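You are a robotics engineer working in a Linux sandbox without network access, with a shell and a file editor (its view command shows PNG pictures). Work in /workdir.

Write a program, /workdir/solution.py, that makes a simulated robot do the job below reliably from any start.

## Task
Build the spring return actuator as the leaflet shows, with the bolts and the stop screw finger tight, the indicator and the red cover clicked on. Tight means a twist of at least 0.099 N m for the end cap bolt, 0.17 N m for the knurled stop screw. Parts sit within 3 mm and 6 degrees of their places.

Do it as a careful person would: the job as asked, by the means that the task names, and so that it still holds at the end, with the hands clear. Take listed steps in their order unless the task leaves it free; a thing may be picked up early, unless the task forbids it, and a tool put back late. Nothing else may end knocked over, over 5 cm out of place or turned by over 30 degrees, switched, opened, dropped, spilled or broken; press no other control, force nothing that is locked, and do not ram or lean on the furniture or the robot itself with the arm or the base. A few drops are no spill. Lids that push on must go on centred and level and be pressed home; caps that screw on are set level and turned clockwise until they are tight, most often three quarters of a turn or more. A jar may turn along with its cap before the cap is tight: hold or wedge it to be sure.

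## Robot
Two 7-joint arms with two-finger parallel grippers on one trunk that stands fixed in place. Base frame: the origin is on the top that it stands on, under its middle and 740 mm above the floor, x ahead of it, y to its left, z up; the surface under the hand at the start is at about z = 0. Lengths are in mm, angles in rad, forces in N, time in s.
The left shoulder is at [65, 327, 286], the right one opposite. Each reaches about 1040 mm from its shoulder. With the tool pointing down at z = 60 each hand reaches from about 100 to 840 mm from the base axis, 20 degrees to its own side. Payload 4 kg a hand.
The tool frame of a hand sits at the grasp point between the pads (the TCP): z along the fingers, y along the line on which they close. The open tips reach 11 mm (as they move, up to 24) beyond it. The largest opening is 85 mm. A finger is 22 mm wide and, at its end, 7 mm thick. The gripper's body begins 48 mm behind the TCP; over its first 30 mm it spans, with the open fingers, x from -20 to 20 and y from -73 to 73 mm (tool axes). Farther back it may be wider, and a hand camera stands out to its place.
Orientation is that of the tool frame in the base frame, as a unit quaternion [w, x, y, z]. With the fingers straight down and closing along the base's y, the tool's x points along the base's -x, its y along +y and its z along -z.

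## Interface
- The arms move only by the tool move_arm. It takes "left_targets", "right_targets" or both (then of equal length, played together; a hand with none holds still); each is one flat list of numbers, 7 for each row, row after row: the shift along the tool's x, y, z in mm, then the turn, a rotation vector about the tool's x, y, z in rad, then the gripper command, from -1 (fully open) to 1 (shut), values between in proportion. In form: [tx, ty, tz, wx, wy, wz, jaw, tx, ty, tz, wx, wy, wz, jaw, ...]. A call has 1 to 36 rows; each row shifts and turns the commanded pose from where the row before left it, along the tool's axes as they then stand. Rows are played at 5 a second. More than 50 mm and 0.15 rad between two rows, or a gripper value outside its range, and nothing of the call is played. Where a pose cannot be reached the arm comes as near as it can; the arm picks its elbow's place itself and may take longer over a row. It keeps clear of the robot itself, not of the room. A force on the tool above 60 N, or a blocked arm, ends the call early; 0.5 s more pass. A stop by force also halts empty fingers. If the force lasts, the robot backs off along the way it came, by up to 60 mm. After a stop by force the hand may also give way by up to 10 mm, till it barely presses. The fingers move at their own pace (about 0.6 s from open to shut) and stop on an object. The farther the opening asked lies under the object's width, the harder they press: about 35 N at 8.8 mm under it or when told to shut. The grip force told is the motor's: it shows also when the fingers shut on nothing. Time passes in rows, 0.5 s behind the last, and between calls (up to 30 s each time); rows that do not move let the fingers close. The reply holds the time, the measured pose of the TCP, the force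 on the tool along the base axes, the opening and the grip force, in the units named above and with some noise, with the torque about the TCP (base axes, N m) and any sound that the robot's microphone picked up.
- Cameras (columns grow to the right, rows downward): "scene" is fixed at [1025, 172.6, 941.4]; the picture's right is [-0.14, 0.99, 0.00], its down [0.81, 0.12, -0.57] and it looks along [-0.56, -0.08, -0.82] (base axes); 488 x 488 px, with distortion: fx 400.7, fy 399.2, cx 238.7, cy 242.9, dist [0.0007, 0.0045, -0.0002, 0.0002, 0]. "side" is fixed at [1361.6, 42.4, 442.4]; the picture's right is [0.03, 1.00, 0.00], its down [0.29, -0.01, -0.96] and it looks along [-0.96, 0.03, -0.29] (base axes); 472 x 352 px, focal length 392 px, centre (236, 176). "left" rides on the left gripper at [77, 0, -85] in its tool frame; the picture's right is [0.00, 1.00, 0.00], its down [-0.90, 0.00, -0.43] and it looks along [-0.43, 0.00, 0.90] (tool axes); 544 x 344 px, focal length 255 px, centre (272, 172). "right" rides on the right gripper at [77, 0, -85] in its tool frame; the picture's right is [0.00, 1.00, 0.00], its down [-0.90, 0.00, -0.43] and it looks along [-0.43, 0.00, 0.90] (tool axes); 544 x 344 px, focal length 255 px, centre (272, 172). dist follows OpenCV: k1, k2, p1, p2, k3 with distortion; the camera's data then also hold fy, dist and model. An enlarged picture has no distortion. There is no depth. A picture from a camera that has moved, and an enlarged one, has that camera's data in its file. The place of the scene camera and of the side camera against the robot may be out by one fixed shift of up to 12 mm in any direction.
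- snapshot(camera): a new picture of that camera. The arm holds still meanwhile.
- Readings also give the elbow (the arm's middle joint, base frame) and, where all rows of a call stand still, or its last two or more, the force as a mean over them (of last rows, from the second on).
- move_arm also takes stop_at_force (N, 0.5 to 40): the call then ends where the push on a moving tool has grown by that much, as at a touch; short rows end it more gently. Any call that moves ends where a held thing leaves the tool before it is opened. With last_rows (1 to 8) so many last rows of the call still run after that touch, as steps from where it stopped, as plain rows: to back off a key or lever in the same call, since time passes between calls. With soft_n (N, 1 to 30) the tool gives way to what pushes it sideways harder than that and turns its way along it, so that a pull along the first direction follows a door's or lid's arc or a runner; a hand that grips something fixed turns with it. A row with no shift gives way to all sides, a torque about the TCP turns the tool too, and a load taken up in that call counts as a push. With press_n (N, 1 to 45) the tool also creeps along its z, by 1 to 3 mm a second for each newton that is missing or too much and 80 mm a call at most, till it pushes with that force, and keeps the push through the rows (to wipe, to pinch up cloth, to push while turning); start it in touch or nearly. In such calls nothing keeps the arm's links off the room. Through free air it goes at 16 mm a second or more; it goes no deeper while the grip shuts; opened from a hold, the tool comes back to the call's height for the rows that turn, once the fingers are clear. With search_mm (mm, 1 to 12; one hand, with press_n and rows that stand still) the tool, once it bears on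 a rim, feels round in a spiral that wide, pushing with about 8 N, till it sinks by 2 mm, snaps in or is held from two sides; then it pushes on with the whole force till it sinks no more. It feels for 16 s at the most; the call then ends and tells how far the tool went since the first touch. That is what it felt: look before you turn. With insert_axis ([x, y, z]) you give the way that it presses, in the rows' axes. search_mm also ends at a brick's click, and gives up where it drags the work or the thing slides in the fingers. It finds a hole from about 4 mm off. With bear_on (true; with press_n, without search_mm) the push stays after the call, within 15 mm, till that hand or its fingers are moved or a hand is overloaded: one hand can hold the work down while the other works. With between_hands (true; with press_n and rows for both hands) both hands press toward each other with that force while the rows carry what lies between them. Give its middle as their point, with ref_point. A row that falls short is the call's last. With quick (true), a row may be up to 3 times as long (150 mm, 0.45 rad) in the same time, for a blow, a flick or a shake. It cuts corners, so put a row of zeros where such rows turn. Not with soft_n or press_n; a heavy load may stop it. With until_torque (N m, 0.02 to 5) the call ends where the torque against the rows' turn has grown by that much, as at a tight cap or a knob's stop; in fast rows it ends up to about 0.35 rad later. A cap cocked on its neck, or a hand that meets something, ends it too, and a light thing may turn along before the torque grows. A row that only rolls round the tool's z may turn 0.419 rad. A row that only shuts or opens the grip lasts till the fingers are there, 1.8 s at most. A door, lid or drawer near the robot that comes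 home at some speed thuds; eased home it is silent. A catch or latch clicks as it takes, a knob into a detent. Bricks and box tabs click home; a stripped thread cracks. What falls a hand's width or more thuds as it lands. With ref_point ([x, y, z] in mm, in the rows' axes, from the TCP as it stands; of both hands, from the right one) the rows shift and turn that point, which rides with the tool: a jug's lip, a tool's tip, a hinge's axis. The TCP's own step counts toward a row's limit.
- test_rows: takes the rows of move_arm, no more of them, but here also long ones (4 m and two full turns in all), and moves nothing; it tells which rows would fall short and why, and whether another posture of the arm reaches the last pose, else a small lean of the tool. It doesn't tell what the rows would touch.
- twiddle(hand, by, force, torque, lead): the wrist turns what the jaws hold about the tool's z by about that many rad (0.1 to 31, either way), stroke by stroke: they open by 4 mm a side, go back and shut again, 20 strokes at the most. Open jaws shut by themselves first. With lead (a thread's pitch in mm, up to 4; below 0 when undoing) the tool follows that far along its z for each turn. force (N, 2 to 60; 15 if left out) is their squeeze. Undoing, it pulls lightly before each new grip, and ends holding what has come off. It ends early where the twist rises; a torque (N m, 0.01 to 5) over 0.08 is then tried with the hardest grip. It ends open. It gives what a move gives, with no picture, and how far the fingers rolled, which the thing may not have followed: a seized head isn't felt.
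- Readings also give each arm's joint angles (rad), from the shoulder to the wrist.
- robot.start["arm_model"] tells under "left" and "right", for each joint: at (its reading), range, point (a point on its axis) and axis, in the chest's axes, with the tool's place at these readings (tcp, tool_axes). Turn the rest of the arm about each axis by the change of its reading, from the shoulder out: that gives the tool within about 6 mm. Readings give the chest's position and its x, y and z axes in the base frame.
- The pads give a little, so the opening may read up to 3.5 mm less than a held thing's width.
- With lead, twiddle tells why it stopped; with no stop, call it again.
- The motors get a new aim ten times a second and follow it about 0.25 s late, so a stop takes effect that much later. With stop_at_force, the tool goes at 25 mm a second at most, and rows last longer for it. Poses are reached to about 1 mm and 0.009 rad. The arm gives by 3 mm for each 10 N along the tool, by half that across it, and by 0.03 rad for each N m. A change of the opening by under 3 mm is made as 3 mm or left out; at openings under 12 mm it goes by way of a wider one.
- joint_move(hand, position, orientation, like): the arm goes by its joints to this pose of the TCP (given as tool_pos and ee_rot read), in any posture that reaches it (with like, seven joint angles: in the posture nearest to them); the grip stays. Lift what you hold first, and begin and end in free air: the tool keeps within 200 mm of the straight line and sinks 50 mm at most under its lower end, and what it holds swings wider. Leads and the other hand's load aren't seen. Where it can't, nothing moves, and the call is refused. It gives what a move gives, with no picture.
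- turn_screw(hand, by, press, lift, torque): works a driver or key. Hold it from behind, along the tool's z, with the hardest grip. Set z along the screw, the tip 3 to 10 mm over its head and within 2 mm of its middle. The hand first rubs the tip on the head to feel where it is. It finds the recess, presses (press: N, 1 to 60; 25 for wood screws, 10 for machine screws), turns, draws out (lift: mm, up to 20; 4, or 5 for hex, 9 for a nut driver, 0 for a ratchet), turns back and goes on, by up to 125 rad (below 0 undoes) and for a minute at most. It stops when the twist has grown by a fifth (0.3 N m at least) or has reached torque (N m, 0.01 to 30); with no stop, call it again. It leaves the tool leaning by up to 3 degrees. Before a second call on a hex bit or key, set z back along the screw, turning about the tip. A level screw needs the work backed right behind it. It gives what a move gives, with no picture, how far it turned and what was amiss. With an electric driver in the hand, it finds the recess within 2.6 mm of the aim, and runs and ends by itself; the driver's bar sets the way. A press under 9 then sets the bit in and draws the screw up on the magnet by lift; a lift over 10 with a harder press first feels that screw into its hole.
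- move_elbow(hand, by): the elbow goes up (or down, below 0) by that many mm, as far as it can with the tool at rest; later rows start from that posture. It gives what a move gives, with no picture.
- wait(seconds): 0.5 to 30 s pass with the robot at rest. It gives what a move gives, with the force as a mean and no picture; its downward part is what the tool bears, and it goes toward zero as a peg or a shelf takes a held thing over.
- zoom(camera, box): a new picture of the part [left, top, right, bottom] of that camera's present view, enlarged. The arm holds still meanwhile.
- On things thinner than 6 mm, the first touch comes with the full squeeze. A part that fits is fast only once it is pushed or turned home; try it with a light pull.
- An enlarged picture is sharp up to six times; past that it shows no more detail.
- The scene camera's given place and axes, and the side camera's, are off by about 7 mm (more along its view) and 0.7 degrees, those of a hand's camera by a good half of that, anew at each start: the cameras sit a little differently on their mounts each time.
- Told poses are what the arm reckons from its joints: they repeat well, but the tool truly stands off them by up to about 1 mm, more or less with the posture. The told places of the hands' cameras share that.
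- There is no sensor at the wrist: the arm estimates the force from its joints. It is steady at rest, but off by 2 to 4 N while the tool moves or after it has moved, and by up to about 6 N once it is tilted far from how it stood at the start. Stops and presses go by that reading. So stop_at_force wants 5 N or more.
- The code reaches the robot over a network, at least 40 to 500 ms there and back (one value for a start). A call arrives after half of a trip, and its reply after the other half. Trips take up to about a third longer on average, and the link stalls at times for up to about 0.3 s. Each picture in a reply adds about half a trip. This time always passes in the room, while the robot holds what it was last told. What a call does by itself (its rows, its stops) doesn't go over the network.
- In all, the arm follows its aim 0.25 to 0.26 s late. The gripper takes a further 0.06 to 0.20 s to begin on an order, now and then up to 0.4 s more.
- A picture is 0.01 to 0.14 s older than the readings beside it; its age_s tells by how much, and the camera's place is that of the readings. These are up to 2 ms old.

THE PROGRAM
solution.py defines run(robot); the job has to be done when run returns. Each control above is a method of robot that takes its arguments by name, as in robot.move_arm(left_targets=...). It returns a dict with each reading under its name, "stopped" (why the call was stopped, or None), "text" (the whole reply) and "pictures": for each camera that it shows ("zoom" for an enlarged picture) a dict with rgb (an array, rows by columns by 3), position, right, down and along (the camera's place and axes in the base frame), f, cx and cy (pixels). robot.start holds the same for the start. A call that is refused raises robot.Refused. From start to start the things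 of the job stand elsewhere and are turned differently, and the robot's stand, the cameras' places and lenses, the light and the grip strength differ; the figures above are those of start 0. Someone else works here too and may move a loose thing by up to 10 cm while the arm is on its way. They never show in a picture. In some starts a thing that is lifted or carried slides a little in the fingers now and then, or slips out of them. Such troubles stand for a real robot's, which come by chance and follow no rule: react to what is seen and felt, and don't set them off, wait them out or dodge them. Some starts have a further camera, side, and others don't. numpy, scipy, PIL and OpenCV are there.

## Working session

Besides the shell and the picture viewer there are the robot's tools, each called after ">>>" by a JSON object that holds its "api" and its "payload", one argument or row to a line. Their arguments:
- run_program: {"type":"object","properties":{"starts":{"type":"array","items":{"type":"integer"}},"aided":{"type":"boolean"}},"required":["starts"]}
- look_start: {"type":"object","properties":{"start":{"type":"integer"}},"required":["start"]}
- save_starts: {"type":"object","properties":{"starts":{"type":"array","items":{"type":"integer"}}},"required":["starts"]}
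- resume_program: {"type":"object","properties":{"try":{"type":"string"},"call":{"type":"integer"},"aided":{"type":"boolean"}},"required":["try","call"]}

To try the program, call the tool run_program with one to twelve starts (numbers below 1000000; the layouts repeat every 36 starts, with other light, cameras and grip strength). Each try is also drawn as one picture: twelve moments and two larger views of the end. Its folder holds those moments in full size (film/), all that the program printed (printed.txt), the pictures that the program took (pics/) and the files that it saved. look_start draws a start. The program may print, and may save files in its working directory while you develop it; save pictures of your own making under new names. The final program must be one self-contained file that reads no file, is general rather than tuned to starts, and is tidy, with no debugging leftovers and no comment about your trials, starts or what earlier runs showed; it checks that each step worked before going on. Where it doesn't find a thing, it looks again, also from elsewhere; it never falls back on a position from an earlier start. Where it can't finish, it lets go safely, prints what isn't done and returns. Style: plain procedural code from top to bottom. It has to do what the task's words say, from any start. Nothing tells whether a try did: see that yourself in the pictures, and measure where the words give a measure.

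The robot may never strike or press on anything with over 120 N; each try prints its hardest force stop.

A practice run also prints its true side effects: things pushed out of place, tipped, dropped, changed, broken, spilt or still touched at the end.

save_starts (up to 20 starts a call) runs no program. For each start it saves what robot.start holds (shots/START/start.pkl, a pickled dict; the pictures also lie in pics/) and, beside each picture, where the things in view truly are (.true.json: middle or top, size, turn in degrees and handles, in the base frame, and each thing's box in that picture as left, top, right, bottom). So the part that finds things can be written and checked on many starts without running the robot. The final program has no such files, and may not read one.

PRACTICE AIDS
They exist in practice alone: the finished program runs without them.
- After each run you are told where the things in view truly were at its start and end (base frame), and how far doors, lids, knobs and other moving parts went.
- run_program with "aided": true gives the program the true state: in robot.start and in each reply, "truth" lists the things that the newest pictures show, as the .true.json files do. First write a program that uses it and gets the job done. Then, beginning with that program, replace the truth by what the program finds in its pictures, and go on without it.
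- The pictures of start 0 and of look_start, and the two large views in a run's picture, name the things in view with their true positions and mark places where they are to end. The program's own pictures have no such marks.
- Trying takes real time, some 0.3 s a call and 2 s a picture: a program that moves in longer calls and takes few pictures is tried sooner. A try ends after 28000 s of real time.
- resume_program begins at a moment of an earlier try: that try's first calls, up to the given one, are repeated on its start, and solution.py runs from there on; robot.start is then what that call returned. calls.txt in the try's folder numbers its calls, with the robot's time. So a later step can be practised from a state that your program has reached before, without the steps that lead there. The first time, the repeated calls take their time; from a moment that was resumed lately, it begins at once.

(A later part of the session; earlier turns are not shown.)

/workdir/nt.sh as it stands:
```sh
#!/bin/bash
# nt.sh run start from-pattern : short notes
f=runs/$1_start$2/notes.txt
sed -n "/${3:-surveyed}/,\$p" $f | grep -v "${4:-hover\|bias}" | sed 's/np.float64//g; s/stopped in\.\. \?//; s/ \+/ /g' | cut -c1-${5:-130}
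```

>>> {"api": "run_program", "payload": {
  "starts": [0,3,6,9,12,13],
  "aided": true
}}

```text
start 0: the program ran to its end; ended at 2401 s after 1659 calls; force stops 0; side effects: none; picture: runs/019_start0/film.png
truly, at the start (base frame, mm): actuator pinion middle [573.0, 219.0, 19.0], turned 45.0 degrees; pinion bush middle [610.0, 264.0, 23.0], turned 45.0 degrees; thrust collar middle [651.0, 297.0, 21.0], turned 45.0 degrees; actuator piston middle [334.0, 34.0, 51.0], turned 74.0 degrees; return spring middle [358.0, -152.0, 19.0], turned 172.0 degrees; return spring middle [182.0, 138.0, 19.0], turned 29.0 degrees; return spring middle [211.0, 93.0, 19.0], turned 28.0 degrees; return spring middle [381.0, -96.0, 19.0], turned 130.0 degrees; return spring middle [442.0, 43.0, 19.0], turned 138.0 degrees; return spring middle [274.0, -160.0, 19.0], turned -136.0 degrees; end cap seal middle [138.0, 4.0, 17.0], turned 45.0 degrees; actuator end cap middle [497.0, 115.0, 26.0], turned -38.0 degrees; sealing washer middle [518.0, 331.0, 16.0], turned 45.0 degrees; indicator cap middle [689.0, 335.0, 25.0], turned 45.0 degrees; end cap bolt middle [430.0, 345.0, 34.0], turned 45.0 degrees; end cap bolt middle [462.0, 378.0, 34.0], turned 45.0 degrees
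truly, at the end (base frame, mm): actuator pinion middle [375.0, 191.0, 100.0], turned 45.0 degrees; pinion bush middle [398.0, 169.0, 100.0], turned 45.0 degrees; thrust collar middle [408.0, 158.0, 99.0], turned 45.0 degrees; actuator piston middle [365.0, 201.0, 125.0], turned 45.0 degrees; return spring middle [358.0, 226.0, 163.0], turned -82.0 degrees; return spring middle [382.0, 219.0, 163.0], turned 104.0 degrees; return spring middle [341.0, 208.0, 163.0], turned 102.0 degrees; return spring middle [347.0, 183.0, 163.0], turned -170.0 degrees; return spring middle [388.0, 195.0, 163.0], turned 168.0 degrees; return spring middle [371.0, 177.0, 163.0], turned -61.0 degrees; end cap seal middle [365.0, 201.0, 152.0], turned -75.0 degrees; actuator end cap middle [365.0, 202.0, 180.0], turned -45.0 degrees; sealing washer middle [365.0, 202.0, 206.0], turned 64.0 degrees; indicator cap middle [417.0, 149.0, 99.0], turned 45.0 degrees; end cap bolt middle [364.0, 151.0, 177.0], turned 0.0 degrees; end cap bolt middle [364.0, 252.0, 177.0], turned 15.0 degrees
Not done: cover.

start 3: the program ran to its end; ended at 2129 s after 1185 calls; force stops 0; side effects: none; picture: runs/019_start3/film.png
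truly, at the start (base frame, mm): actuator pinion middle [608.0, 184.0, 19.0], turned 45.0 degrees; pinion bush middle [645.0, 229.0, 23.0], turned 45.0 degrees; thrust collar middle [686.0, 262.0, 21.0], turned 45.0 degrees; actuator piston middle [230.0, 283.0, 18.0], turned 63.0 degrees; return spring middle [402.0, 62.0, 19.0], turned 71.0 degrees; return spring middle [281.0, -25.0, 19.0], turned 113.0 degrees; return spring middle [495.0, 69.0, 19.0], turned 17.0 degrees; return spring middle [336.0, -178.0, 19.0], turned -110.0 degrees; return spring middle [579.0, 75.0, 19.0], turned -8.0 degrees; return spring middle [368.0, -31.0, 25.0], turned -86.0 degrees; end cap seal middle [173.0, -32.0, 17.0], turned 45.0 degrees; actuator end cap middle [313.0, 51.0, 26.0], turned 45.0 degrees; sealing washer middle [553.0, 296.0, 16.0], turned 45.0 degrees; indicator cap middle [724.0, 300.0, 25.0], turned 45.0 degrees; end cap bolt middle [465.0, 310.0, 34.0], turned 45.0 degrees; end cap bolt middle [498.0, 342.0, 34.0], turned 45.0 degrees
truly, at the end (base frame, mm): actuator pinion middle [410.0, 156.0, 100.0], turned 45.0 degrees; pinion bush middle [433.0, 133.0, 100.0], turned 45.0 degrees; thrust collar middle [443.0, 122.0, 99.0], turned 45.0 degrees; actuator piston middle [400.0, 166.0, 125.0], turned 44.0 degrees; return spring middle [394.0, 190.0, 163.0], turned -155.0 degrees; return spring middle [417.0, 184.0, 163.0], turned 83.0 degrees; return spring middle [382.0, 149.0, 163.0], turned 45.0 degrees; return spring middle [375.0, 173.0, 163.0], turned -34.0 degrees; return spring middle [424.0, 159.0, 163.0], turned -9.0 degrees; return spring middle [406.0, 142.0, 163.0], turned -73.0 degrees; end cap seal middle [400.0, 165.0, 152.0], turned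 -135.0 degrees; actuator end cap middle [400.0, 166.0, 180.0], turned 45.0 degrees; sealing washer middle [399.0, 167.0, 206.0], turned 60.0 degrees; indicator cap middle [452.0, 114.0, 99.0], turned 45.0 degrees; end cap bolt middle [349.0, 166.0, 177.0], turned 60.0 degrees; end cap bolt middle [450.0, 166.0, 177.0], turned 14.0 degrees
Not done: cover.

start 6: the program ran to its end; ended at 2613 s after 1633 calls; force stops 0; side effects: none; picture: runs/019_start6/film.png
truly, at the start (base frame, mm): actuator pinion middle [573.0, 149.0, 19.0], turned 45.0 degrees; pinion bush middle [609.0, 194.0, 23.0], turned 45.0 degrees; thrust collar middle [650.0, 227.0, 21.0], turned 45.0 degrees; actuator piston middle [170.0, 143.0, 18.0], turned 85.0 degrees; return spring middle [37.0, -143.0, 19.0], turned -113.0 degrees; return spring middle [74.0, -125.0, 19.0], turned -116.0 degrees; return spring middle [403.0, -155.0, 19.0], turned 118.0 degrees; return spring middle [69.0, -243.0, 19.0], turned 31.0 degrees; return spring middle [228.0, 81.0, 19.0], turned 66.0 degrees; return spring middle [233.0, -6.0, 19.0], turned 68.0 degrees; end cap seal middle [138.0, -67.0, 17.0], turned 45.0 degrees; actuator end cap middle [452.0, -21.0, 26.0], turned -177.0 degrees; sealing washer middle [517.0, 260.0, 16.0], turned 45.0 degrees; indicator cap middle [689.0, 265.0, 25.0], turned 45.0 degrees; end cap bolt middle [430.0, 275.0, 34.0], turned 45.0 degrees; end cap bolt middle [462.0, 307.0, 34.0], turned 45.0 degrees
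truly, at the end (base frame, mm): actuator pinion middle [375.0, 120.0, 99.0], turned 45.0 degrees; pinion bush middle [398.0, 98.0, 100.0], turned 45.0 degrees; thrust collar middle [408.0, 87.0, 99.0], turned 45.0 degrees; return spring middle [371.0, 106.0, 163.0], turned -24.0 degrees; return spring middle [340.0, 137.0, 163.0], turned -41.0 degrees; return spring middle [388.0, 125.0, 163.0], turned 163.0 degrees; return spring middle [382.0, 148.0, 163.0], turned -74.0 degrees; return spring middle [358.0, 155.0, 163.0], turned 175.0 degrees; end cap seal middle [365.0, 131.0, 152.0], turned 165.0 degrees; actuator end cap middle [364.0, 131.0, 180.0], turned -135.0 degrees; sealing washer middle [363.0, 131.0, 206.0], turned 60.0 degrees; indicator cap middle [417.0, 78.0, 99.0], turned 45.0 degrees; end cap bolt middle [313.0, 131.0, 177.0], turned -15.0 degrees; end cap bolt middle [415.0, 131.0, 177.0], turned -1.0 degrees; end cap bolt middle [364.0, 80.0, 177.0], turned 45.0 degrees; end cap bolt middle [364.0, 182.0, 177.0], turned 60.0 degrees
Not done: cover.

start 9: the program ran to its end; ended at 491 s after 292 calls; force stops 0; side effects: none; picture: runs/019_start9/film.png
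truly, at the start (base frame, mm): actuator pinion middle [573.0, 219.0, 19.0], turned 45.0 degrees; pinion bush middle [609.0, 265.0, 23.0], turned 45.0 degrees; thrust collar middle [650.0, 297.0, 21.0], turned 45.0 degrees; actuator piston middle [499.0, 138.0, 18.0], turned -171.0 degrees; return spring middle [411.0, 62.0, 19.0], turned 123.0 degrees; return spring middle [363.0, 70.0, 8.0], turned 44.0 degrees; return spring middle [299.0, -134.0, 19.0], turned 30.0 degrees; return spring middle [554.0, 55.0, 19.0], turned 66.0 degrees; return spring middle [42.0, -130.0, 19.0], turned 59.0 degrees; return spring middle [137.0, 159.0, 19.0], turned 122.0 degrees; end cap seal middle [138.0, 4.0, 17.0], turned 45.0 degrees; actuator end cap middle [217.0, 98.0, 26.0], turned 42.0 degrees; sealing washer middle [517.0, 331.0, 16.0], turned 45.0 degrees; indicator cap middle [689.0, 335.0, 25.0], turned 45.0 degrees; end cap bolt middle [430.0, 345.0, 34.0], turned 45.0 degrees; end cap bolt middle [462.0, 378.0, 34.0], turned 45.0 degrees
truly, at the end (base frame, mm): actuator pinion middle [375.0, 191.0, 99.0], turned 45.0 degrees; pinion bush middle [398.0, 169.0, 100.0], turned 45.0 degrees; thrust collar middle [408.0, 158.0, 99.0], turned 45.0 degrees; actuator piston middle [364.0, 201.0, 125.0], turned 45.0 degrees; return spring middle [411.0, 62.0, 19.0], turned 123.0 degrees; return spring middle [363.0, 70.0, 8.0], turned 44.0 degrees; return spring middle [299.0, -134.0, 19.0], turned 30.0 degrees; return spring middle [554.0, 55.0, 19.0], turned 66.0 degrees; return spring middle [42.0, -130.0, 19.0], turned 59.0 degrees; return spring middle [137.0, 159.0, 19.0], turned 122.0 degrees; end cap seal middle [138.0, 4.0, 17.0], turned 45.0 degrees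; actuator end cap middle [217.0, 98.0, 26.0], turned 42.0 degrees; sealing washer middle [517.0, 331.0, 16.0], turned 45.0 degrees; indicator cap middle [417.0, 149.0, 99.0], turned 45.0 degrees; end cap bolt middle [430.0, 345.0, 34.0], turned 45.0 degrees; end cap bolt middle [462.0, 378.0, 34.0], turned 45.0 degrees
CRASH

start 12: the program ran to its end; ended at 2267 s after 1272 calls; force stops 0; side effects: none; picture: runs/019_start12/film.png
truly, at the start (base frame, mm): actuator pinion middle [573.0, 219.0, 19.0], turned 45.0 degrees; pinion bush middle [610.0, 264.0, 23.0], turned 45.0 degrees; thrust collar middle [651.0, 297.0, 21.0], turned 45.0 degrees; actuator piston middle [348.0, -62.0, 29.0], turned -22.0 degrees; return spring middle [69.0, -84.0, 19.0], turned 134.0 degrees; return spring middle [326.0, -151.0, 19.0], turned 78.0 degrees; return spring middle [152.0, 118.0, 19.0], turned 135.0 degrees; return spring middle [286.0, 70.0, 19.0], turned 70.0 degrees; return spring middle [222.0, -11.0, 19.0], turned -23.0 degrees; return spring middle [327.0, 276.0, 19.0], turned -83.0 degrees; end cap seal middle [138.0, 4.0, 17.0], turned 45.0 degrees; actuator end cap middle [409.0, 77.0, 26.0], turned -58.0 degrees; sealing washer middle [518.0, 331.0, 16.0], turned 45.0 degrees; indicator cap middle [689.0, 335.0, 25.0], turned 45.0 degrees; end cap bolt middle [430.0, 345.0, 34.0], turned 45.0 degrees; end cap bolt middle [462.0, 378.0, 34.0], turned 45.0 degrees
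truly, at the end (base frame, mm): actuator pinion middle [375.0, 191.0, 100.0], turned 45.0 degrees; pinion bush middle [398.0, 168.0, 100.0], turned 45.0 degrees; thrust collar middle [408.0, 158.0, 99.0], turned 45.0 degrees; actuator piston middle [365.0, 201.0, 125.0], turned 45.0 degrees; return spring middle [382.0, 219.0, 163.0], turned -166.0 degrees; return spring middle [389.0, 194.0, 163.0], turned 123.0 degrees; return spring middle [341.0, 208.0, 163.0], turned 179.0 degrees; return spring middle [347.0, 184.0, 163.0], turned 114.0 degrees; return spring middle [358.0, 226.0, 163.0], turned -158.0 degrees; end cap seal middle [365.0, 202.0, 152.0], turned 164.0 degrees; actuator end cap middle [365.0, 201.0, 180.0], turned -45.0 degrees; sealing washer middle [365.0, 202.0, 206.0], turned 65.0 degrees; indicator cap middle [417.0, 149.0, 100.0], turned 45.0 degrees; end cap bolt middle [313.0, 201.0, 177.0], turned 55.0 degrees; end cap bolt middle [415.0, 202.0, 177.0], turned 75.0 degrees; end cap bolt middle [364.0, 151.0, 177.0], turned 0.0 degrees
Not done: cover.

start 13: the program ran to its end; ended at 720 s after 397 calls; force stops 0; side effects: none; picture: runs/019_start13/film.png
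truly, at the start (base frame, mm): actuator pinion middle [573.0, 149.0, 19.0], turned 45.0 degrees; pinion bush middle [609.0, 194.0, 23.0], turned 45.0 degrees; thrust collar middle [650.0, 227.0, 21.0], turned 45.0 degrees; actuator piston middle [277.0, -42.0, 46.0], turned 168.0 degrees; return spring middle [428.0, -56.0, 19.0], turned 40.0 degrees; return spring middle [510.0, 32.0, 19.0], turned -129.0 degrees; return spring middle [439.0, -8.0, 19.0], turned -119.0 degrees; return spring middle [165.0, -235.0, 19.0], turned -132.0 degrees; return spring middle [385.0, -155.0, 19.0], turned -157.0 degrees; return spring middle [139.0, -212.0, 19.0], turned -133.0 degrees; end cap seal middle [138.0, -67.0, 17.0], turned 45.0 degrees; actuator end cap middle [199.0, 206.0, 26.0], turned -28.0 degrees; sealing washer middle [517.0, 260.0, 16.0], turned 45.0 degrees; indicator cap middle [689.0, 265.0, 25.0], turned 45.0 degrees; end cap bolt middle [430.0, 275.0, 34.0], turned 45.0 degrees; end cap bolt middle [462.0, 307.0, 34.0], turned 45.0 degrees
truly, at the end (base frame, mm): actuator pinion middle [375.0, 120.0, 99.0], turned 45.0 degrees; pinion bush middle [398.0, 98.0, 100.0], turned 45.0 degrees; thrust collar middle [408.0, 87.0, 99.0], turned 45.0 degrees; actuator piston middle [364.0, 131.0, 125.0], turned 45.0 degrees; return spring middle [357.0, 155.0, 163.0], turned 100.0 degrees; return spring middle [510.0, 32.0, 19.0], turned -129.0 degrees; return spring middle [379.0, 29.0, 13.0], turned -133.0 degrees; return spring middle [382.0, 148.0, 163.0], turned -161.0 degrees; return spring middle [371.0, 107.0, 163.0], turned -82.0 degrees; return spring middle [340.0, 137.0, 163.0], turned 174.0 degrees; end cap seal middle [138.0, -67.0,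 17.0], turned 45.0 degrees; actuator end cap middle [199.0, 206.0, 26.0], turned -28.0 degrees; sealing washer middle [517.0, 260.0, 16.0], turned 45.0 degrees; indicator cap middle [417.0, 78.0, 99.0], turned 45.0 degrees; end cap bolt middle [430.0, 275.0, 34.0], turned 45.0 degrees; end cap bolt middle [462.0, 307.0, 34.0], turned 45.0 degrees
CRASH
```

```bash
cd /workdir; tail -25 runs/019_start9/notes.txt | cut -c1-200; echo ======; tail -25 runs/019_start13/notes.txt | cut -c1-200
```

```text
Traceback (most recent call last):
  File "solution.py", line 2007, in run
    try: _run(robot)
         ~~~~^^^^^^^
  File "solution.py", line 1953, in run
    do_step(to_do[0])
    ~~~~~~~^^^^^^^^^^
  File "solution.py", line 1938, in do_step
    fit_springs()
    ~~~~~~~~~~~^^
  File "solution.py", line 1922, in fit_springs
    assemble("spring", compose(pockets, (POCKETS[k], UPRIGHT)))
    ~~~~~~~~^^^^^^^^^^^^^^^^^^^^^^^^^^^^^^^^^^^^^^^^^^^^^^^^^^^
  File "solution.py", line 1875, in assemble
    place = place or fetch(thing, home)
                     ~~~~~^^^^^^^^^^^^^
  File "solution.py", line 1862, in fetch
    set_up(thing, goals, home[1][:, 2])
    ~~~~~~^^^^^^^^^^^^^^^^^^^^^^^^^^^^^
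  File "solution.py", line 1619, in set_up
    rests = rests * wanted(rests[0]) if upright and not KINDS[kind][2] else list(filter(wanted, rests))
            ~~~~~~^~~~~~~~~~~~~~~~~~
TypeError: can't multiply sequence by non-int of type 'numpy.bool'

real 550 cpu 112
======
Traceback (most recent call last):
  File "solution.py", line 2007, in run
    try: _run(robot)
         ~~~~^^^^^^^
  File "solution.py", line 1953, in run
    do_step(to_do[0])
    ~~~~~~~^^^^^^^^^^
  File "solution.py", line 1938, in do_step
    fit_springs()
    ~~~~~~~~~~~^^
  File "solution.py", line 1922, in fit_springs
    assemble("spring", compose(pockets, (POCKETS[k], UPRIGHT)))
    ~~~~~~~~^^^^^^^^^^^^^^^^^^^^^^^^^^^^^^^^^^^^^^^^^^^^^^^^^^^
  File "solution.py", line 1875, in assemble
    place = place or fetch(thing, home)
                     ~~~~~^^^^^^^^^^^^^
  File "solution.py", line 1862, in fetch
    set_up(thing, goals, home[1][:, 2])
    ~~~~~~^^^^^^^^^^^^^^^^^^^^^^^^^^^^^
  File "solution.py", line 1619, in set_up
    rests = rests * wanted(rests[0]) if upright and not KINDS[kind][2] else list(filter(wanted, rests))
            ~~~~~~^~~~~~~~~~~~~~~~~~
TypeError: can't multiply sequence by non-int of type 'numpy.bool'

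real 768 cpu 165
```

```bash
cd /workdir; ./nt.sh 019 0 surveyed 'hover\|bias\|slide' 150
```

```text
[43 t=67] surveyed missing []
[47 t=104] inspected pinion B[ 160.17 -135.11 18.08] T90.0 z@-90 x@179.7 0.57 0.58
[47 t=104] grasp pinion ((80, 5, 22.5, 180, 0), (0.8), 31.6)
[61 t=126] guarded pinion 0.20 None
[69 t=136] measured pinion [-0.49 -0.04 14.91] [-0.03 -0.48 -0. ] 0.63
[75 t=147] press left 16 6.90 -1.10 
[76 t=148] pushed pinion -0.60 B[ 0. -94.63 119.01] T160.0 z@90 x@-90.0
[83 t=157] measured pinion [-0.73 -0.11 -0.01] [-0.23 -0.35 0. ] 0.67
[87 t=164] inspected bush B[ 218.38 -129.38 22.69] T90.0 z@-90 x@-179.9 0.57 0.56
[87 t=164] grasp bush ((80, 8, 1.9, 180, 0), (2.7), 47.4)
[101 t=185] guarded bush 5.10 the force on the tool changed
[105 t=189] press left 17 12.60 0.80 
[114 t=200] measured bush [-0.25 -0.53 0.55] [-0.23 -0.29 0. ] 0.53
[125 t=228] press right 47 34.60 -2.30 
[126 t=230] pushed bush -1.80 B[ 0. -84.71 95.63] T105.0 z@90 x@90.0
 !! [127] move_arm [] stopped in row 3 (right hand): the held thing left the tool; the commanded pose is now the measured one
[134 t=248] measured bush [-0.15 -0.17 -0.09] [-0.06 0.01 -0. ] 0.53
[139 t=256] inspected collar B[ 269.8 -135.35 20.51] T90.0 z@-90 x@0.1 0.62 0.70
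[139 t=256] grasp collar ((90, 5, -3.1, 180, 0), (2.7), 43.4)
[154 t=278] guarded collar 0.40 None
[162 t=288] measured collar [-1.47 -0.1 -0.7 ] [0.11 0.12 0. ] 0.61
[167 t=297] press left 19 9.40 -1.30 
[168 t=298] pushed collar -0.80 B[ 0. -84.98 119.16] T160.0 z@90 x@-90.0
[174 t=306] measured collar [-1.37 -0.08 0.83] [ 0.27 0.42 -0. ] 0.57
[178 t=313] told apart 0.52 2
[178 t=313] inspected indicator B[ 324.2 -134.94 24.84] T90.0 z@-90 x@0.4 0.83 0.76
[178 t=313] grasp indicator ((90, 5, -7, 180, 90), (0.3), 51.4)
[192 t=332] guarded indicator 1.90 None
 !! [194] move_arm ['heard: snap'] None
[194 t=334] press left 18 9.70 0.40 heard: snap
[203 t=345] measured indicator [-0.18 -1.38 0.22] [-0.72 0.11 0.52] 0.76
[215 t=368] press right 48 35.40 -1.60 heard: snap
[216 t=370] pushed indicator -0.90 B[ 0. -108.26 95.65] T105.0 z@90 x@-90.0
[224 t=387] measured indicator [ 0.35 -0.8 1. ] [-0.89 -0.11 1.96] 0.78
[228 t=394] told apart 0.22 2
[230 t=400] told apart 0.24 3
[230 t=400] inspected piston B[-140.34 -96.77 75.26] T0.4 z@-25 x@29.1 0.78 0.78
[230 t=400] grasp piston ((0, 0, 2, 180, 90), (1.3), 30)
[244 t=429] guarded piston -0.70 None
[251 t=439] measured piston [ 0.24 -0.22 -0.86] [ 0.18 0.09 -0.06] 0.77
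[256 t=450] press left 34 13.40 -0.90 
[257 t=451] pushed piston -0.80 B[ 0. 0. 190.24] T180.0 z@0 x@-75.0
[263 t=460] measured piston [ 0.12 -0.31 -0.76] [ 0.1 0.17 -0.01] 0.75
[268 t=468] inspected spring B[-173.73 84.33 17.63] T0.0 z@38 x@-45.5 0.96 0.96
[268 t=468] grasp spring ((10, -2, 2, 0, 255), (1.3), 29.6)
[284 t=492] guarded spring -1.30 None
[291 t=502] measured spring [-0.66 -0.13 -1.01] [ 0.12 -0.16 -0. ] 0.92
[297 t=510] inspected spring B[-185.37 31.62 18.1 ] T0.0 z@-131 x@-45.5 0.94 0.94
[297 t=510] grasp spring ((0, 0, 8, 0, 210), (1.1), 29.6)
[313 t=535] guarded spring -0.80 None
[320 t=545] measured spring [-0.13 -0.23 -1.37] [ 0.24 -0.1 0. ] 0.93
[326 t=554] inspected spring B[-319.41 -191.39 17.66] T0.0 z@-102 x@-45.5 0.90 0.90
[326 t=554] grasp spring ((0, 0, 8, 0, 210), (0.2), 29.6)
[341 t=575] guarded spring -1.00 None
[348 t=585] measured spring [-0.63 -0.14 -1.14] [ 0.11 -0.32 0. ] 0.92
[354 t=593] inspected spring B[-254.64 -245.63 17.82] T0.0 z@-77 x@-45.5 0.95 0.94
[354 t=593] grasp spring ((0, 0, 8, 0, 225), (1.7), 29.6)
[370 t=629] guarded spring -2.40 None
[378 t=640] measured spring [-0.61 -0.29 -1.12] [-0.01 -0.54 -0. ] 0.91
[383 t=648] inspected spring B[-199.16 -221.9 17.72] T0.0 z@-131 x@-45.5 0.94 0.95
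[383 t=648] grasp spring ((0, 0, 8, 0, 210), (1.4), 29.6)
[399 t=680] guarded spring -1.20 None
[407 t=691] measured spring [-0.76 -0.19 -1.25] [ 0.15 -0.08 0. ] 0.88
[412 t=698] inspected spring B[ -57.12 -166.84 17.93] T0.0 z@-63 x@-45.5 0.95 0.96
[412 t=698] grasp spring ((0, 0, 8, 0, 180), (1.8), 29.6)
[428 t=737] guarded spring -1.20 None
[436 t=748] measured spring [-0.22 -0.06 -1.07] [ 0.03 -0.32 0. ] 0.88
[441 t=754] inspected seal B[-300.18 19.67 16.42] T0.0 z@-166 x@-45.5 0.98 0.97
[441 t=754] grasp seal ((15, 0, -2.8, 180, 180), (5.0), 18.6)
[455 t=783] guarded seal -0.50 None
[463 t=793] measured seal [ 0.44 -0.09 4.17] [0.6 0.54 0. ] 0.87
[469 t=804] press left 31 12.80 -2.70 
 !! [470] move_arm [] stopped in row 2 (left hand): the held thing left the tool; the commanded pose is now the measured one
[470 t=806] pushed seal -0.80 B[ 0. -0. 168.33] T180.0 z@-153 x@-60.0
[476 t=813] measured seal [ 0.5 0.33 -1.1 ] [-0.71 -0.56 0. ] 0.83
[480 t=819] inspected end cap B[ 33.32 -154.9 -0.52] T0.0 z@159 x@-173.5 0.73 0.73
[480 t=819] grasp end cap ((0, 0, 38.5, 180, 285), (0.4), 43.6)
[495 t=845] guarded end cap -0.40 None
[502 t=856] measured end cap [-0.32 -0.22 -0.2 ] [ 0.21 0.09 -0.04] 0.72
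[508 t=869] press left 42 18.30 -1.20 
[509 t=870] pushed end cap -1.00 B[ 0. 0. 230.39] T180.0 z@0 x@-75.0
[515 t=879] measured end cap [-0.35 -0.01 -0.92] [ 0.24 -0.12 0.06] 0.60
[520 t=890] not there bolt B[-139.69 -95.19 52.78] T0.4 z@26 x@-29.9 0.24
[574 t=973] inspected bolt B[148.03 55.09 54.08] T0.0 z@-58 x@60.5 0.72 0.72
[574 t=973] grasp bolt ((0, 0, -1.5, 0, 270), (0.1), 27)
[589 t=996] guarded bolt -0.00 the force on the tool changed
[596 t=1005] measured bolt [-0.16 0.54 5.7 ] [ 0.23 0.1 -0.33] 0.69
[602 t=1014] inspected bolt B[193.86 55.31 54.07] T0.0 z@-36 x@-0.8 0.67 0.64
[602 t=1014] grasp bolt ((0, 0, -1.5, 0, 330), (0.1), 27)
[617 t=1035] guarded bolt 0.30 the force on the tool changed
[624 t=1045] measured bolt [ 0.24 -0.13 5.99] [0. 0.28 0.65] 0.70
[628 t=1052] inspected bolt B[240.15 55.1 52.49] T0.0 z@70 x@0.4 0.72 0.71
[628 t=1052] grasp bolt ((0, 0, -1.5, 0, 270), (0.3), 27)
[643 t=1074] guarded bolt -1.60 None
[650 t=1084] measured bolt [-0.21 0.17 5.61] [ 0.11 0.04 -0.19] 0.69
[655 t=1092] inspected bolt B[285.81 55.39 53.96] T0.0 z@-53 x@0.9 0.72 0.70
[655 t=1092] grasp bolt ((0, 0, -1.5, 0, 330), (0.1), 27)
[670 t=1113] guarded bolt 1.60 the force on the tool changed
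[671 t=1119] searched 1.40 it sank and bears again, or is
[678 t=1128] measured bolt [-0.16 -0.14 5.9 ] [0.01 0.18 0.55] 0.65
[684 t=1138] inspected washer B[200.12 -16.83 14.63] T0.0 z@-70 x@-45.5 0.97 0.96
[684 t=1138] grasp washer ((0, 0, -2.8, 0, 270), (0.9), 34.6)
[699 t=1158] guarded washer -0.90 None
[706 t=1168] measured washer [-0.17 0.01 -0.67] [ 0.52 0.1 -0. ] 0.95
[711 t=1177] inspected stop screw B[363.15 -58.35 11.11] T90.0 z@-140 x@-49.5 0.52 0.55
[711 t=1177] grasp stop screw ((60, 2.5, -5, 0, 0), (5.8), 35.6)
[728 t=1213] guarded stop screw -0.10 the force on the tool changed 
[736 t=1224] measured stop screw [-0.35 -0.38 8.11] [ 0.06 -0.09 -0. ] 0.61
[742 t=1233] inspected cover B[ 195.17 -243.87 -0.95] T0.0 z@46 x@-45.5 0.98 0.97
[742 t=1233] grasp cover ((0, 0, 4, 0, 300), (1.3), 42)
 !! [758] move_arm ['heard: snap'] stopped in row 6 (left hand): the force on the tool changed by as much as was asked; the commanded pose now lies on
[758 t=1258] guarded cover 8.00 the force on the tool changed 
[759 t=1268] searched 8.30 heard: snap it sank and bears again, or is
[766 t=1275] guarded cover 7.80 the force on the tool changed 
[767 t=1292] searched 7.80 heard: snap None
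[774 t=1299] guarded cover 8.90 the force on the tool changed 
[775 t=1316] searched 9.10 heard: snap None
Trying again: the cover did not go in.
[790 t=1338] not there cover B[ 211.99 -273.85 6.15] T15.5 z@165 x@-47.1 0.36
[814 t=1364] not there cover B[ 214.05 -278.77 2.6 ] T10.0 z@148 x@-45.6 0.34
[838 t=1395] not there cover B[ 206.28 -273.16 4.8 ] T14.4 z@39 x@-46.0 0.32
[862 t=1424] not there cover B[ 209.62 -272.16 5.81] T10.6 z@-167 x@-45.6 0.34
Trying again: the cover could not be made out.
[887 t=1456] not there cover B[ 209.39 -271.31 5.16] T10.8 z@-164 x@-45.5 0.37
[911 t=1486] not there cover B[ 213.86 -278.59 2.44] T9.5 z@146 x@-46.1 0.37
[935 t=1513] not there cover B[ 209.79 -272.16 5.93] T11.7 z@-173 x@-45.9 0.34
[959 t=1543] not there cover B[ 213.91 -279.08 2.89] T9.7 z@145 x@-45.6 0.33
Trying again: the cover could not be made out.
[984 t=1574] not there cover B[ 213.96 -278.93 2.98] T10.2 z@145 x@-45.5 0.37
[1008 t=1601] not there cover B[ 209.8 -272.21 6.39] T10.9 z@-169 x@-45.8 0.34
[1032 t=1631] not there cover B[ 207.02 -272.05 3.72] T4.9 z@42 x@-45.6 0.32
[1056 t=1661] not there cover B[ 214.04 -279.01 2.74] T10.0 z@144 x@-45.5 0.39
Trying again: the cover could not be made out.
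[1081 t=1689] not there cover B[ 213.71 -278.62 2.52] T9.9 z@146 x@-45.5 0.37
[1105 t=1715] not there cover B[ 214.01 -278.94 2.62] T9.8 z@145 x@-45.5 0.37
[1129 t=1742] not there cover B[ 209.63 -271.19 5.52] T11.9 z@-141 x@-45.9 0.33
[1153 t=1772] not there cover B[ 213.7 -278.61 2.37] T9.1 z@147 x@-45.5 0.32
Trying again: the cover could not be made out.
[1178 t=1804] not there cover B[ 213.85 -278.92 2.94] T9.8 z@148 x@-45.9 0.38
[1202 t=1831] not there cover B[ 209.49 -271.97 5.84] T11.2 z@-172 x@-45.9 0.33
[1226 t=1861] not there cover B[ 207.5 -272.23 3.9 ] T3.7 z@48 x@-45.6 0.33
[1250 t=1891] not there cover B[ 213.8 -278.9 2.52] T8.7 z@146 x@-45.5 0.33
Trying again: the cover could not be made out.
[1275 t=1922] not there cover B[ 213.81 -278.61 2.4 ] T9.6 z@144 x@-45.5 0.33
[1299 t=1952] not there cover B[ 208.03 -272.2 6.74] T12.6 z@-49 x@-45.4 0.33
[1323 t=1982] not there cover B[ 213.84 -278.51 2.48] T9.5 z@145 x@-45.6 0.40
[1347 t=2008] not there cover B[ 208.82 -272.17 5.19] T12.2 z@141 x@-45.5 0.32
Trying again: the cover could not be made out.
[1372 t=2040] not there cover B[ 207.75 -271.81 6.43] T14.7 z@-49 x@-45.6 0.32
[1396 t=2070] not there cover B[ 207.41 -272.1 3.84] T4.3 z@46 x@-45.5 0.33
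[1420 t=2100] not there cover B[ 209.01 -271.51 7.4 ] T16.4 z@-83 x@-44.1 0.32
[1444 t=2130] not there cover B[ 207.45 -272.32 3.89] T5.1 z@54 x@-45.4 0.34
Trying again: the cover could not be made out.
[1469 t=2161] not there cover B[ 206.63 -268.43 0.38] T1.9 z@-168 x@-45.5 0.33
[1493 t=2191] not there cover B[ 213.87 -278.69 2.44] T9.2 z@142 x@-45.5 0.33
[1517 t=2222] not there cover B[ 213.92 -278.85 2.69] T9.6 z@146 x@-45.5 0.38
[1541 t=2250] not there cover B[ 213.78 -278.65 2.28] T8.9 z@150 x@-45.5 0.33
Trying again: the cover could not be made out.
[1566 t=2281] not there cover B[ 213.68 -278.38 1.93] T9.5 z@145 x@-45.5 0.34
[1590 t=2311] not there cover B[ 213.35 -278.1 1.42] T8.8 z@142 x@-45.5 0.34
[1614 t=2341] not there cover B[ 213.82 -278.71 2.15] T9.5 z@144 x@-45.6 0.34
[1638 t=2372] not there cover B[ 213.74 -278.51 2.19] T9.3 z@146 x@-45.5 0.33
Trying again: the cover could not be made out.
Stopped: the cover could not be fitted.
Not done: cover.
real 2142 cpu 260
```

```bash
cd /workdir; for s in 6 9; do echo == $s; ./nt.sh 019 $s surveyed 'hover\|bias\|slide\|cover\|inspected\|grasp spring\|measured spring\|guarded spring' 140 | head -70; done
```

```text
== 6
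[42 t=71] surveyed missing []
[46 t=107] grasp pinion ((80, 5, 22.5, 180, 0), (0.8), 31.6)
[60 t=128] guarded pinion -0.60 None
[68 t=138] measured pinion [-0.57 0.2 13.58] [-0.29 -0.47 0. ] 0.68
[75 t=149] press left 18 9.90 -1.30 
[76 t=150] pushed pinion -0.60 B[ 0. -94.63 119.01] T160.0 z@90 x@-90.0
[83 t=159] measured pinion [-0.23 -0.03 -0.34] [-0.3 -0.7 -0. ] 0.64
[87 t=165] grasp bush ((80, 5, 1.9, 180, 0), (3.0), 47.4)
[101 t=184] guarded bush 8.40 the force on the tool changed
[105 t=188] press left 18 12.60 6.10 
[114 t=200] measured bush [0.52 0.98 5.61] [-0.12 0.19 0. ] 0.55
[127 t=228] press right 48 35.00 -2.50 
[128 t=229] pushed bush -1.70 B[ -1.13 -84.71 95.78] T104.5 z@94 x@46.0
 !! [129] move_arm [] stopped in row 3 (right hand): the held thing left the tool; the commanded pose is now the measured one
[136 t=246] measured bush [-0.22 0.1 -0.03] [ 0.01 -0.35 0. ] 0.50
[141 t=253] grasp collar ((90, 5, -3.1, 180, 0), (2.6), 43.4)
[156 t=277] guarded collar -0.40 None
[164 t=288] measured collar [-1.89 0.09 -0.42] [-0.19 0.69 -0. ] 0.56
[170 t=298] press left 18 10.20 -1.40 
[171 t=300] pushed collar -1.00 B[ 0. -84.98 119.16] T160.0 z@90 x@-90.0
[177 t=307] measured collar [-1.83 0.09 -0.49] [-0.5 0.69 -0. ] 0.58
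[182 t=315] told apart 0.56 2
[182 t=315] grasp indicator ((90, 5, -7, 180, 90), (0.2), 51.4)
[196 t=333] guarded indicator 7.90 the force on the tool changed 
[197 t=335] searched 1.50 it sank and bears again, or is
[205 t=346] measured indicator [-0.43 -0.85 2.14] [-1.01 -0.41 5.3 ] 0.82
 !! [214] move_arm ['heard: snap'] None
[217 t=368] press right 47 34.30 -1.50 heard: snap
[218 t=370] pushed indicator -1.00 B[ 1.13 -108.26 95.8 ] T104.5 z@86 x@-46.0
[226 t=386] measured indicator [-0.33 -0.11 0.84] [-0.93 0.21 4.7 ] 0.83
[233 t=395] told apart 0.36 2
[233 t=395] grasp piston ((20, 2.5, 2, 180, 0), (2.7), 30)
[249 t=428] guarded piston 4.30 the force on the tool changed
[252 t=430] press left 18 10.50 0.90 
[262 t=444] measured piston [-0.11 -0.42 -0.09] [0.14 0. 0.08] 0.70
[267 t=455] press left 35 14.30 -0.70 
[268 t=456] pushed piston -0.60 B[ 0. 0. 190.24] T180.0 z@61 x@-75.0
[274 t=464] measured piston [-0.19 -0.26 -0.27] [ 0.2 -0.02 0.04] 0.73
[451 t=809] grasp seal ((15, 0, -2.8, 0, 180), (4.2), 18.6)
[466 t=832] guarded seal -0.00 None
[474 t=843] measured seal [-0.02 -0.61 3.62] [0.59 0.4 0. ] 0.83
[481 t=856] press left 29 11.70 -1.10 
 !! [482] move_arm [] stopped in row 2 (left hand): the held thing left the tool; the commanded pose is now the measured one
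[482 t=857] pushed seal 0.60 B[ 0. 0. 168.33] T180.0 z@31 x@-75.0
[489 t=865] measured seal [ 0.77 -0.1 0.26] [-0.29 0.04 0. ] 0.78
[493 t=870] grasp end cap ((0, 0, 38.5, 0, 210), (0.4), 43.6)
[508 t=896] guarded end cap 1.00 the force on the tool changed
[510 t=898] press left 18 7.80 0.60 
[518 t=908] measured end cap [-0.28 0.61 0.03] [ 0.26 -0.71 0.03] 0.69
[524 t=920] press left 41 18.50 -1.10 
[525 t=921] pushed end cap -1.00 B[ 0. 0. 230.39] T180.0 z@0 x@-75.0
 !! [526] move_arm [] stopped in row 3 (left hand): the held thing left the tool; the commanded pose is now the measured one
[532 t=930] measured end cap [-0.35 0.77 -0.32] [ 0.28 -0.2 0.18] 0.66
[536 t=937] grasp bolt ((0, 0, -1.5, 0, 330), (0.1), 27)
[551 t=960] guarded bolt -0.30 the force on the tool changed
[559 t=970] measured bolt [-0.14 0.28 6.48] [-0.11 0.46 0.82] 0.62
[565 t=978] grasp bolt ((0, 0, -1.5, 0, 330), (0.1), 27)
[580 t=999] guarded bolt -1.00 None
[587 t=1008] measured bolt [-0.39 -0.12 6.37] [ 0.16 0.34 -0.27] 0.65
[591 t=1014] grasp bolt ((0, 0, -1.5, 0, 270), (0.2), 27)
[606 t=1035] guarded bolt -0.90 None
[613 t=1045] measured bolt [-0.2 0.73 6.22] [ 0.04 -0.1 -0.12] 0.65
[618 t=1052] grasp bolt ((0, 0, -1.5, 0, 270), (0.2), 27)
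[633 t=1075] guarded bolt -0.80 the force on the tool changed
[641 t=1085] measured bolt [0.15 0.12 6.26] [0.5 0.03 0.02] 0.66
[647 t=1094] grasp washer ((0, 0, -2.8, 0, 270), (1.1), 34.6)
[662 t=1114] guarded washer -0.50 None
[669 t=1124] measured washer [-0.25 0.31 -0.27] [ 0.7 -0.07 0. ] 0.02
[673 t=1132] measured washer [-0.32 0.37 -0.25] [ 0.27 -0.36 -0. ] 0.59
[678 t=1141] grasp stop screw ((70, 5, 0, 0, 0), (5.6), 35.6)
== 9
[43 t=65] surveyed missing []
[47 t=101] grasp pinion ((80, 5, 22.5, 180, 0), (0.7), 31.6)
 !! [56] move_arm [] stopped in row 4 (left hand): the held thing left the tool; the commanded pose is now the measured one
Trying again: a move was cut short (stopped in row 4 (left hand): the held thing left the tool; the commanded pose is now the measured one).
[62 t=121] grasp pinion ((80, 5, 22.5, 180, 0), (0.7), 31.6)
[76 t=143] guarded pinion 0.20 None
[84 t=153] measured pinion [-0.44 0.13 14.36] [-0.1 0.04 -0. ] 0.70
[91 t=164] press left 18 10.10 -0.30 
[92 t=165] pushed pinion 0.30 B[ 0. -94.63 119.01] T160.0 z@90 x@-90.0
[99 t=174] measured pinion [-0.3 -0.13 0.16] [-0.12 -0.18 0. ] 0.69
[103 t=180] grasp bush ((80, 8, 1.9, 180, 0), (2.9), 47.4)
[118 t=202] guarded bush 7.80 the force on the tool changed
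[121 t=205] press left 17 10.30 5.90 
[130 t=216] measured bush [0.42 0.06 6.43] [ 0.13 -0.04 -0. ] 0.48
[142 t=244] press right 47 34.00 -1.10 
[143 t=246] pushed bush -0.50 B[ 0. -84.71 95.63] T105.0 z@90 x@90.0
 !! [144] move_arm [] stopped in row 3 (right hand): the held thing left the tool; the commanded pose is now the measured one
[151 t=263] measured bush [ 0.29 0.27 -0.03] [-0.04 -0.53 0. ] 0.54
[156 t=271] grasp collar ((90, 5, -3.1, 180, 0), (3.3), 37.4)
[171 t=296] guarded collar -0.10 None
[179 t=307] measured collar [-0.49 0.3 0.82] [ 0.21 -0.09 -0. ] 0.55
[185 t=317] press left 18 10.20 -0.80 
[186 t=318] pushed collar 0.00 B[ -0. -84.98 119.16] T160.0 z@90 x@-90.0
[192 t=326] measured collar [-1.12 0.07 -0.39] [-0.66 0.41 -0. ] 0.59
[196 t=332] told apart 0.39 2
[196 t=332] grasp indicator ((90, 5, -7, 180, 90), (0.2), 51.4)
[210 t=350] guarded indicator 1.80 None
 !! [212] move_arm ['heard: snap'] None
[212 t=352] press left 17 9.60 -0.30 heard: snap
[221 t=363] measured indicator [-0.1 -0. 0.98] [-0.75 -0.08 0.84] 0.79
[233 t=388] press right 47 34.90 -0.40 heard: snap
[234 t=389] pushed indicator 0.30 B[ -1.13 -108.26 95.8 ] T104.5 z@94 x@-134.0
[242 t=405] measured indicator [ 0.15 -1.34 -0.02] [-0.81 -0.22 1.52] 0.73
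[246 t=411] told apart 0.39 2
[246 t=411] grasp piston ((20, 2.5, 2, 180, 0), (2.9), 30)
[261 t=443] guarded piston 10.50 the force on the tool changed
[265 t=447] press left 19 9.40 3.60 
[274 t=461] measured piston [-0.5 0.19 -0.11] [ 0.36 -0.14 0.11] 0.75
[279 t=471] press left 36 14.50 -0.10 
[280 t=472] pushed piston -0.00 B[ 0. 0. 190.24] T180.0 z@-174 x@-75.0
[286 t=480] measured piston [-0.42 -0.2 0.17] [0.15 0.12 0.2 ] 0.79
Traceback (most recent call last):
 File "solution.py", line 2007, in run
 try: _run(robot)
 ~~~~^^^^^^^
 File "solution.py", line 1953, in run
 do_step(to_do[0])
 ~~~~~~~^^^^^^^^^^
 File "solution.py", line 1938, in do_step
 fit_springs()
 ~~~~~~~~~~~^^
 File "solution.py", line 1922, in fit_springs
 assemble("spring", compose(pockets, (POCKETS[k], UPRIGHT)))
 ~~~~~~~~^^^^^^^^^^^^^^^^^^^^^^^^^^^^^^^^^^^^^^^^^^^^^^^^^^^
 File "solution.py", line 1875, in assemble
 place = place or fetch(thing, home)
 ~~~~~^^^^^^^^^^^^^
 File "solution.py", line 1862, in fetch
 set_up(thing, goals, home[1][:, 2])
 ~~~~~~^^^^^^^^^^^^^^^^^^^^^^^^^^^^^
 File "solution.py", line 1619, in set_up
 rests = rests * wanted(rests[0]) if upright and not KINDS[kind][2] else list(filter(wanted, rests))
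 ~~~~~~^~~~~~~~~~~~~~~~~~
TypeError: can't multiply sequence by non-int of type 'numpy.bool'

real 550 cpu 112
```

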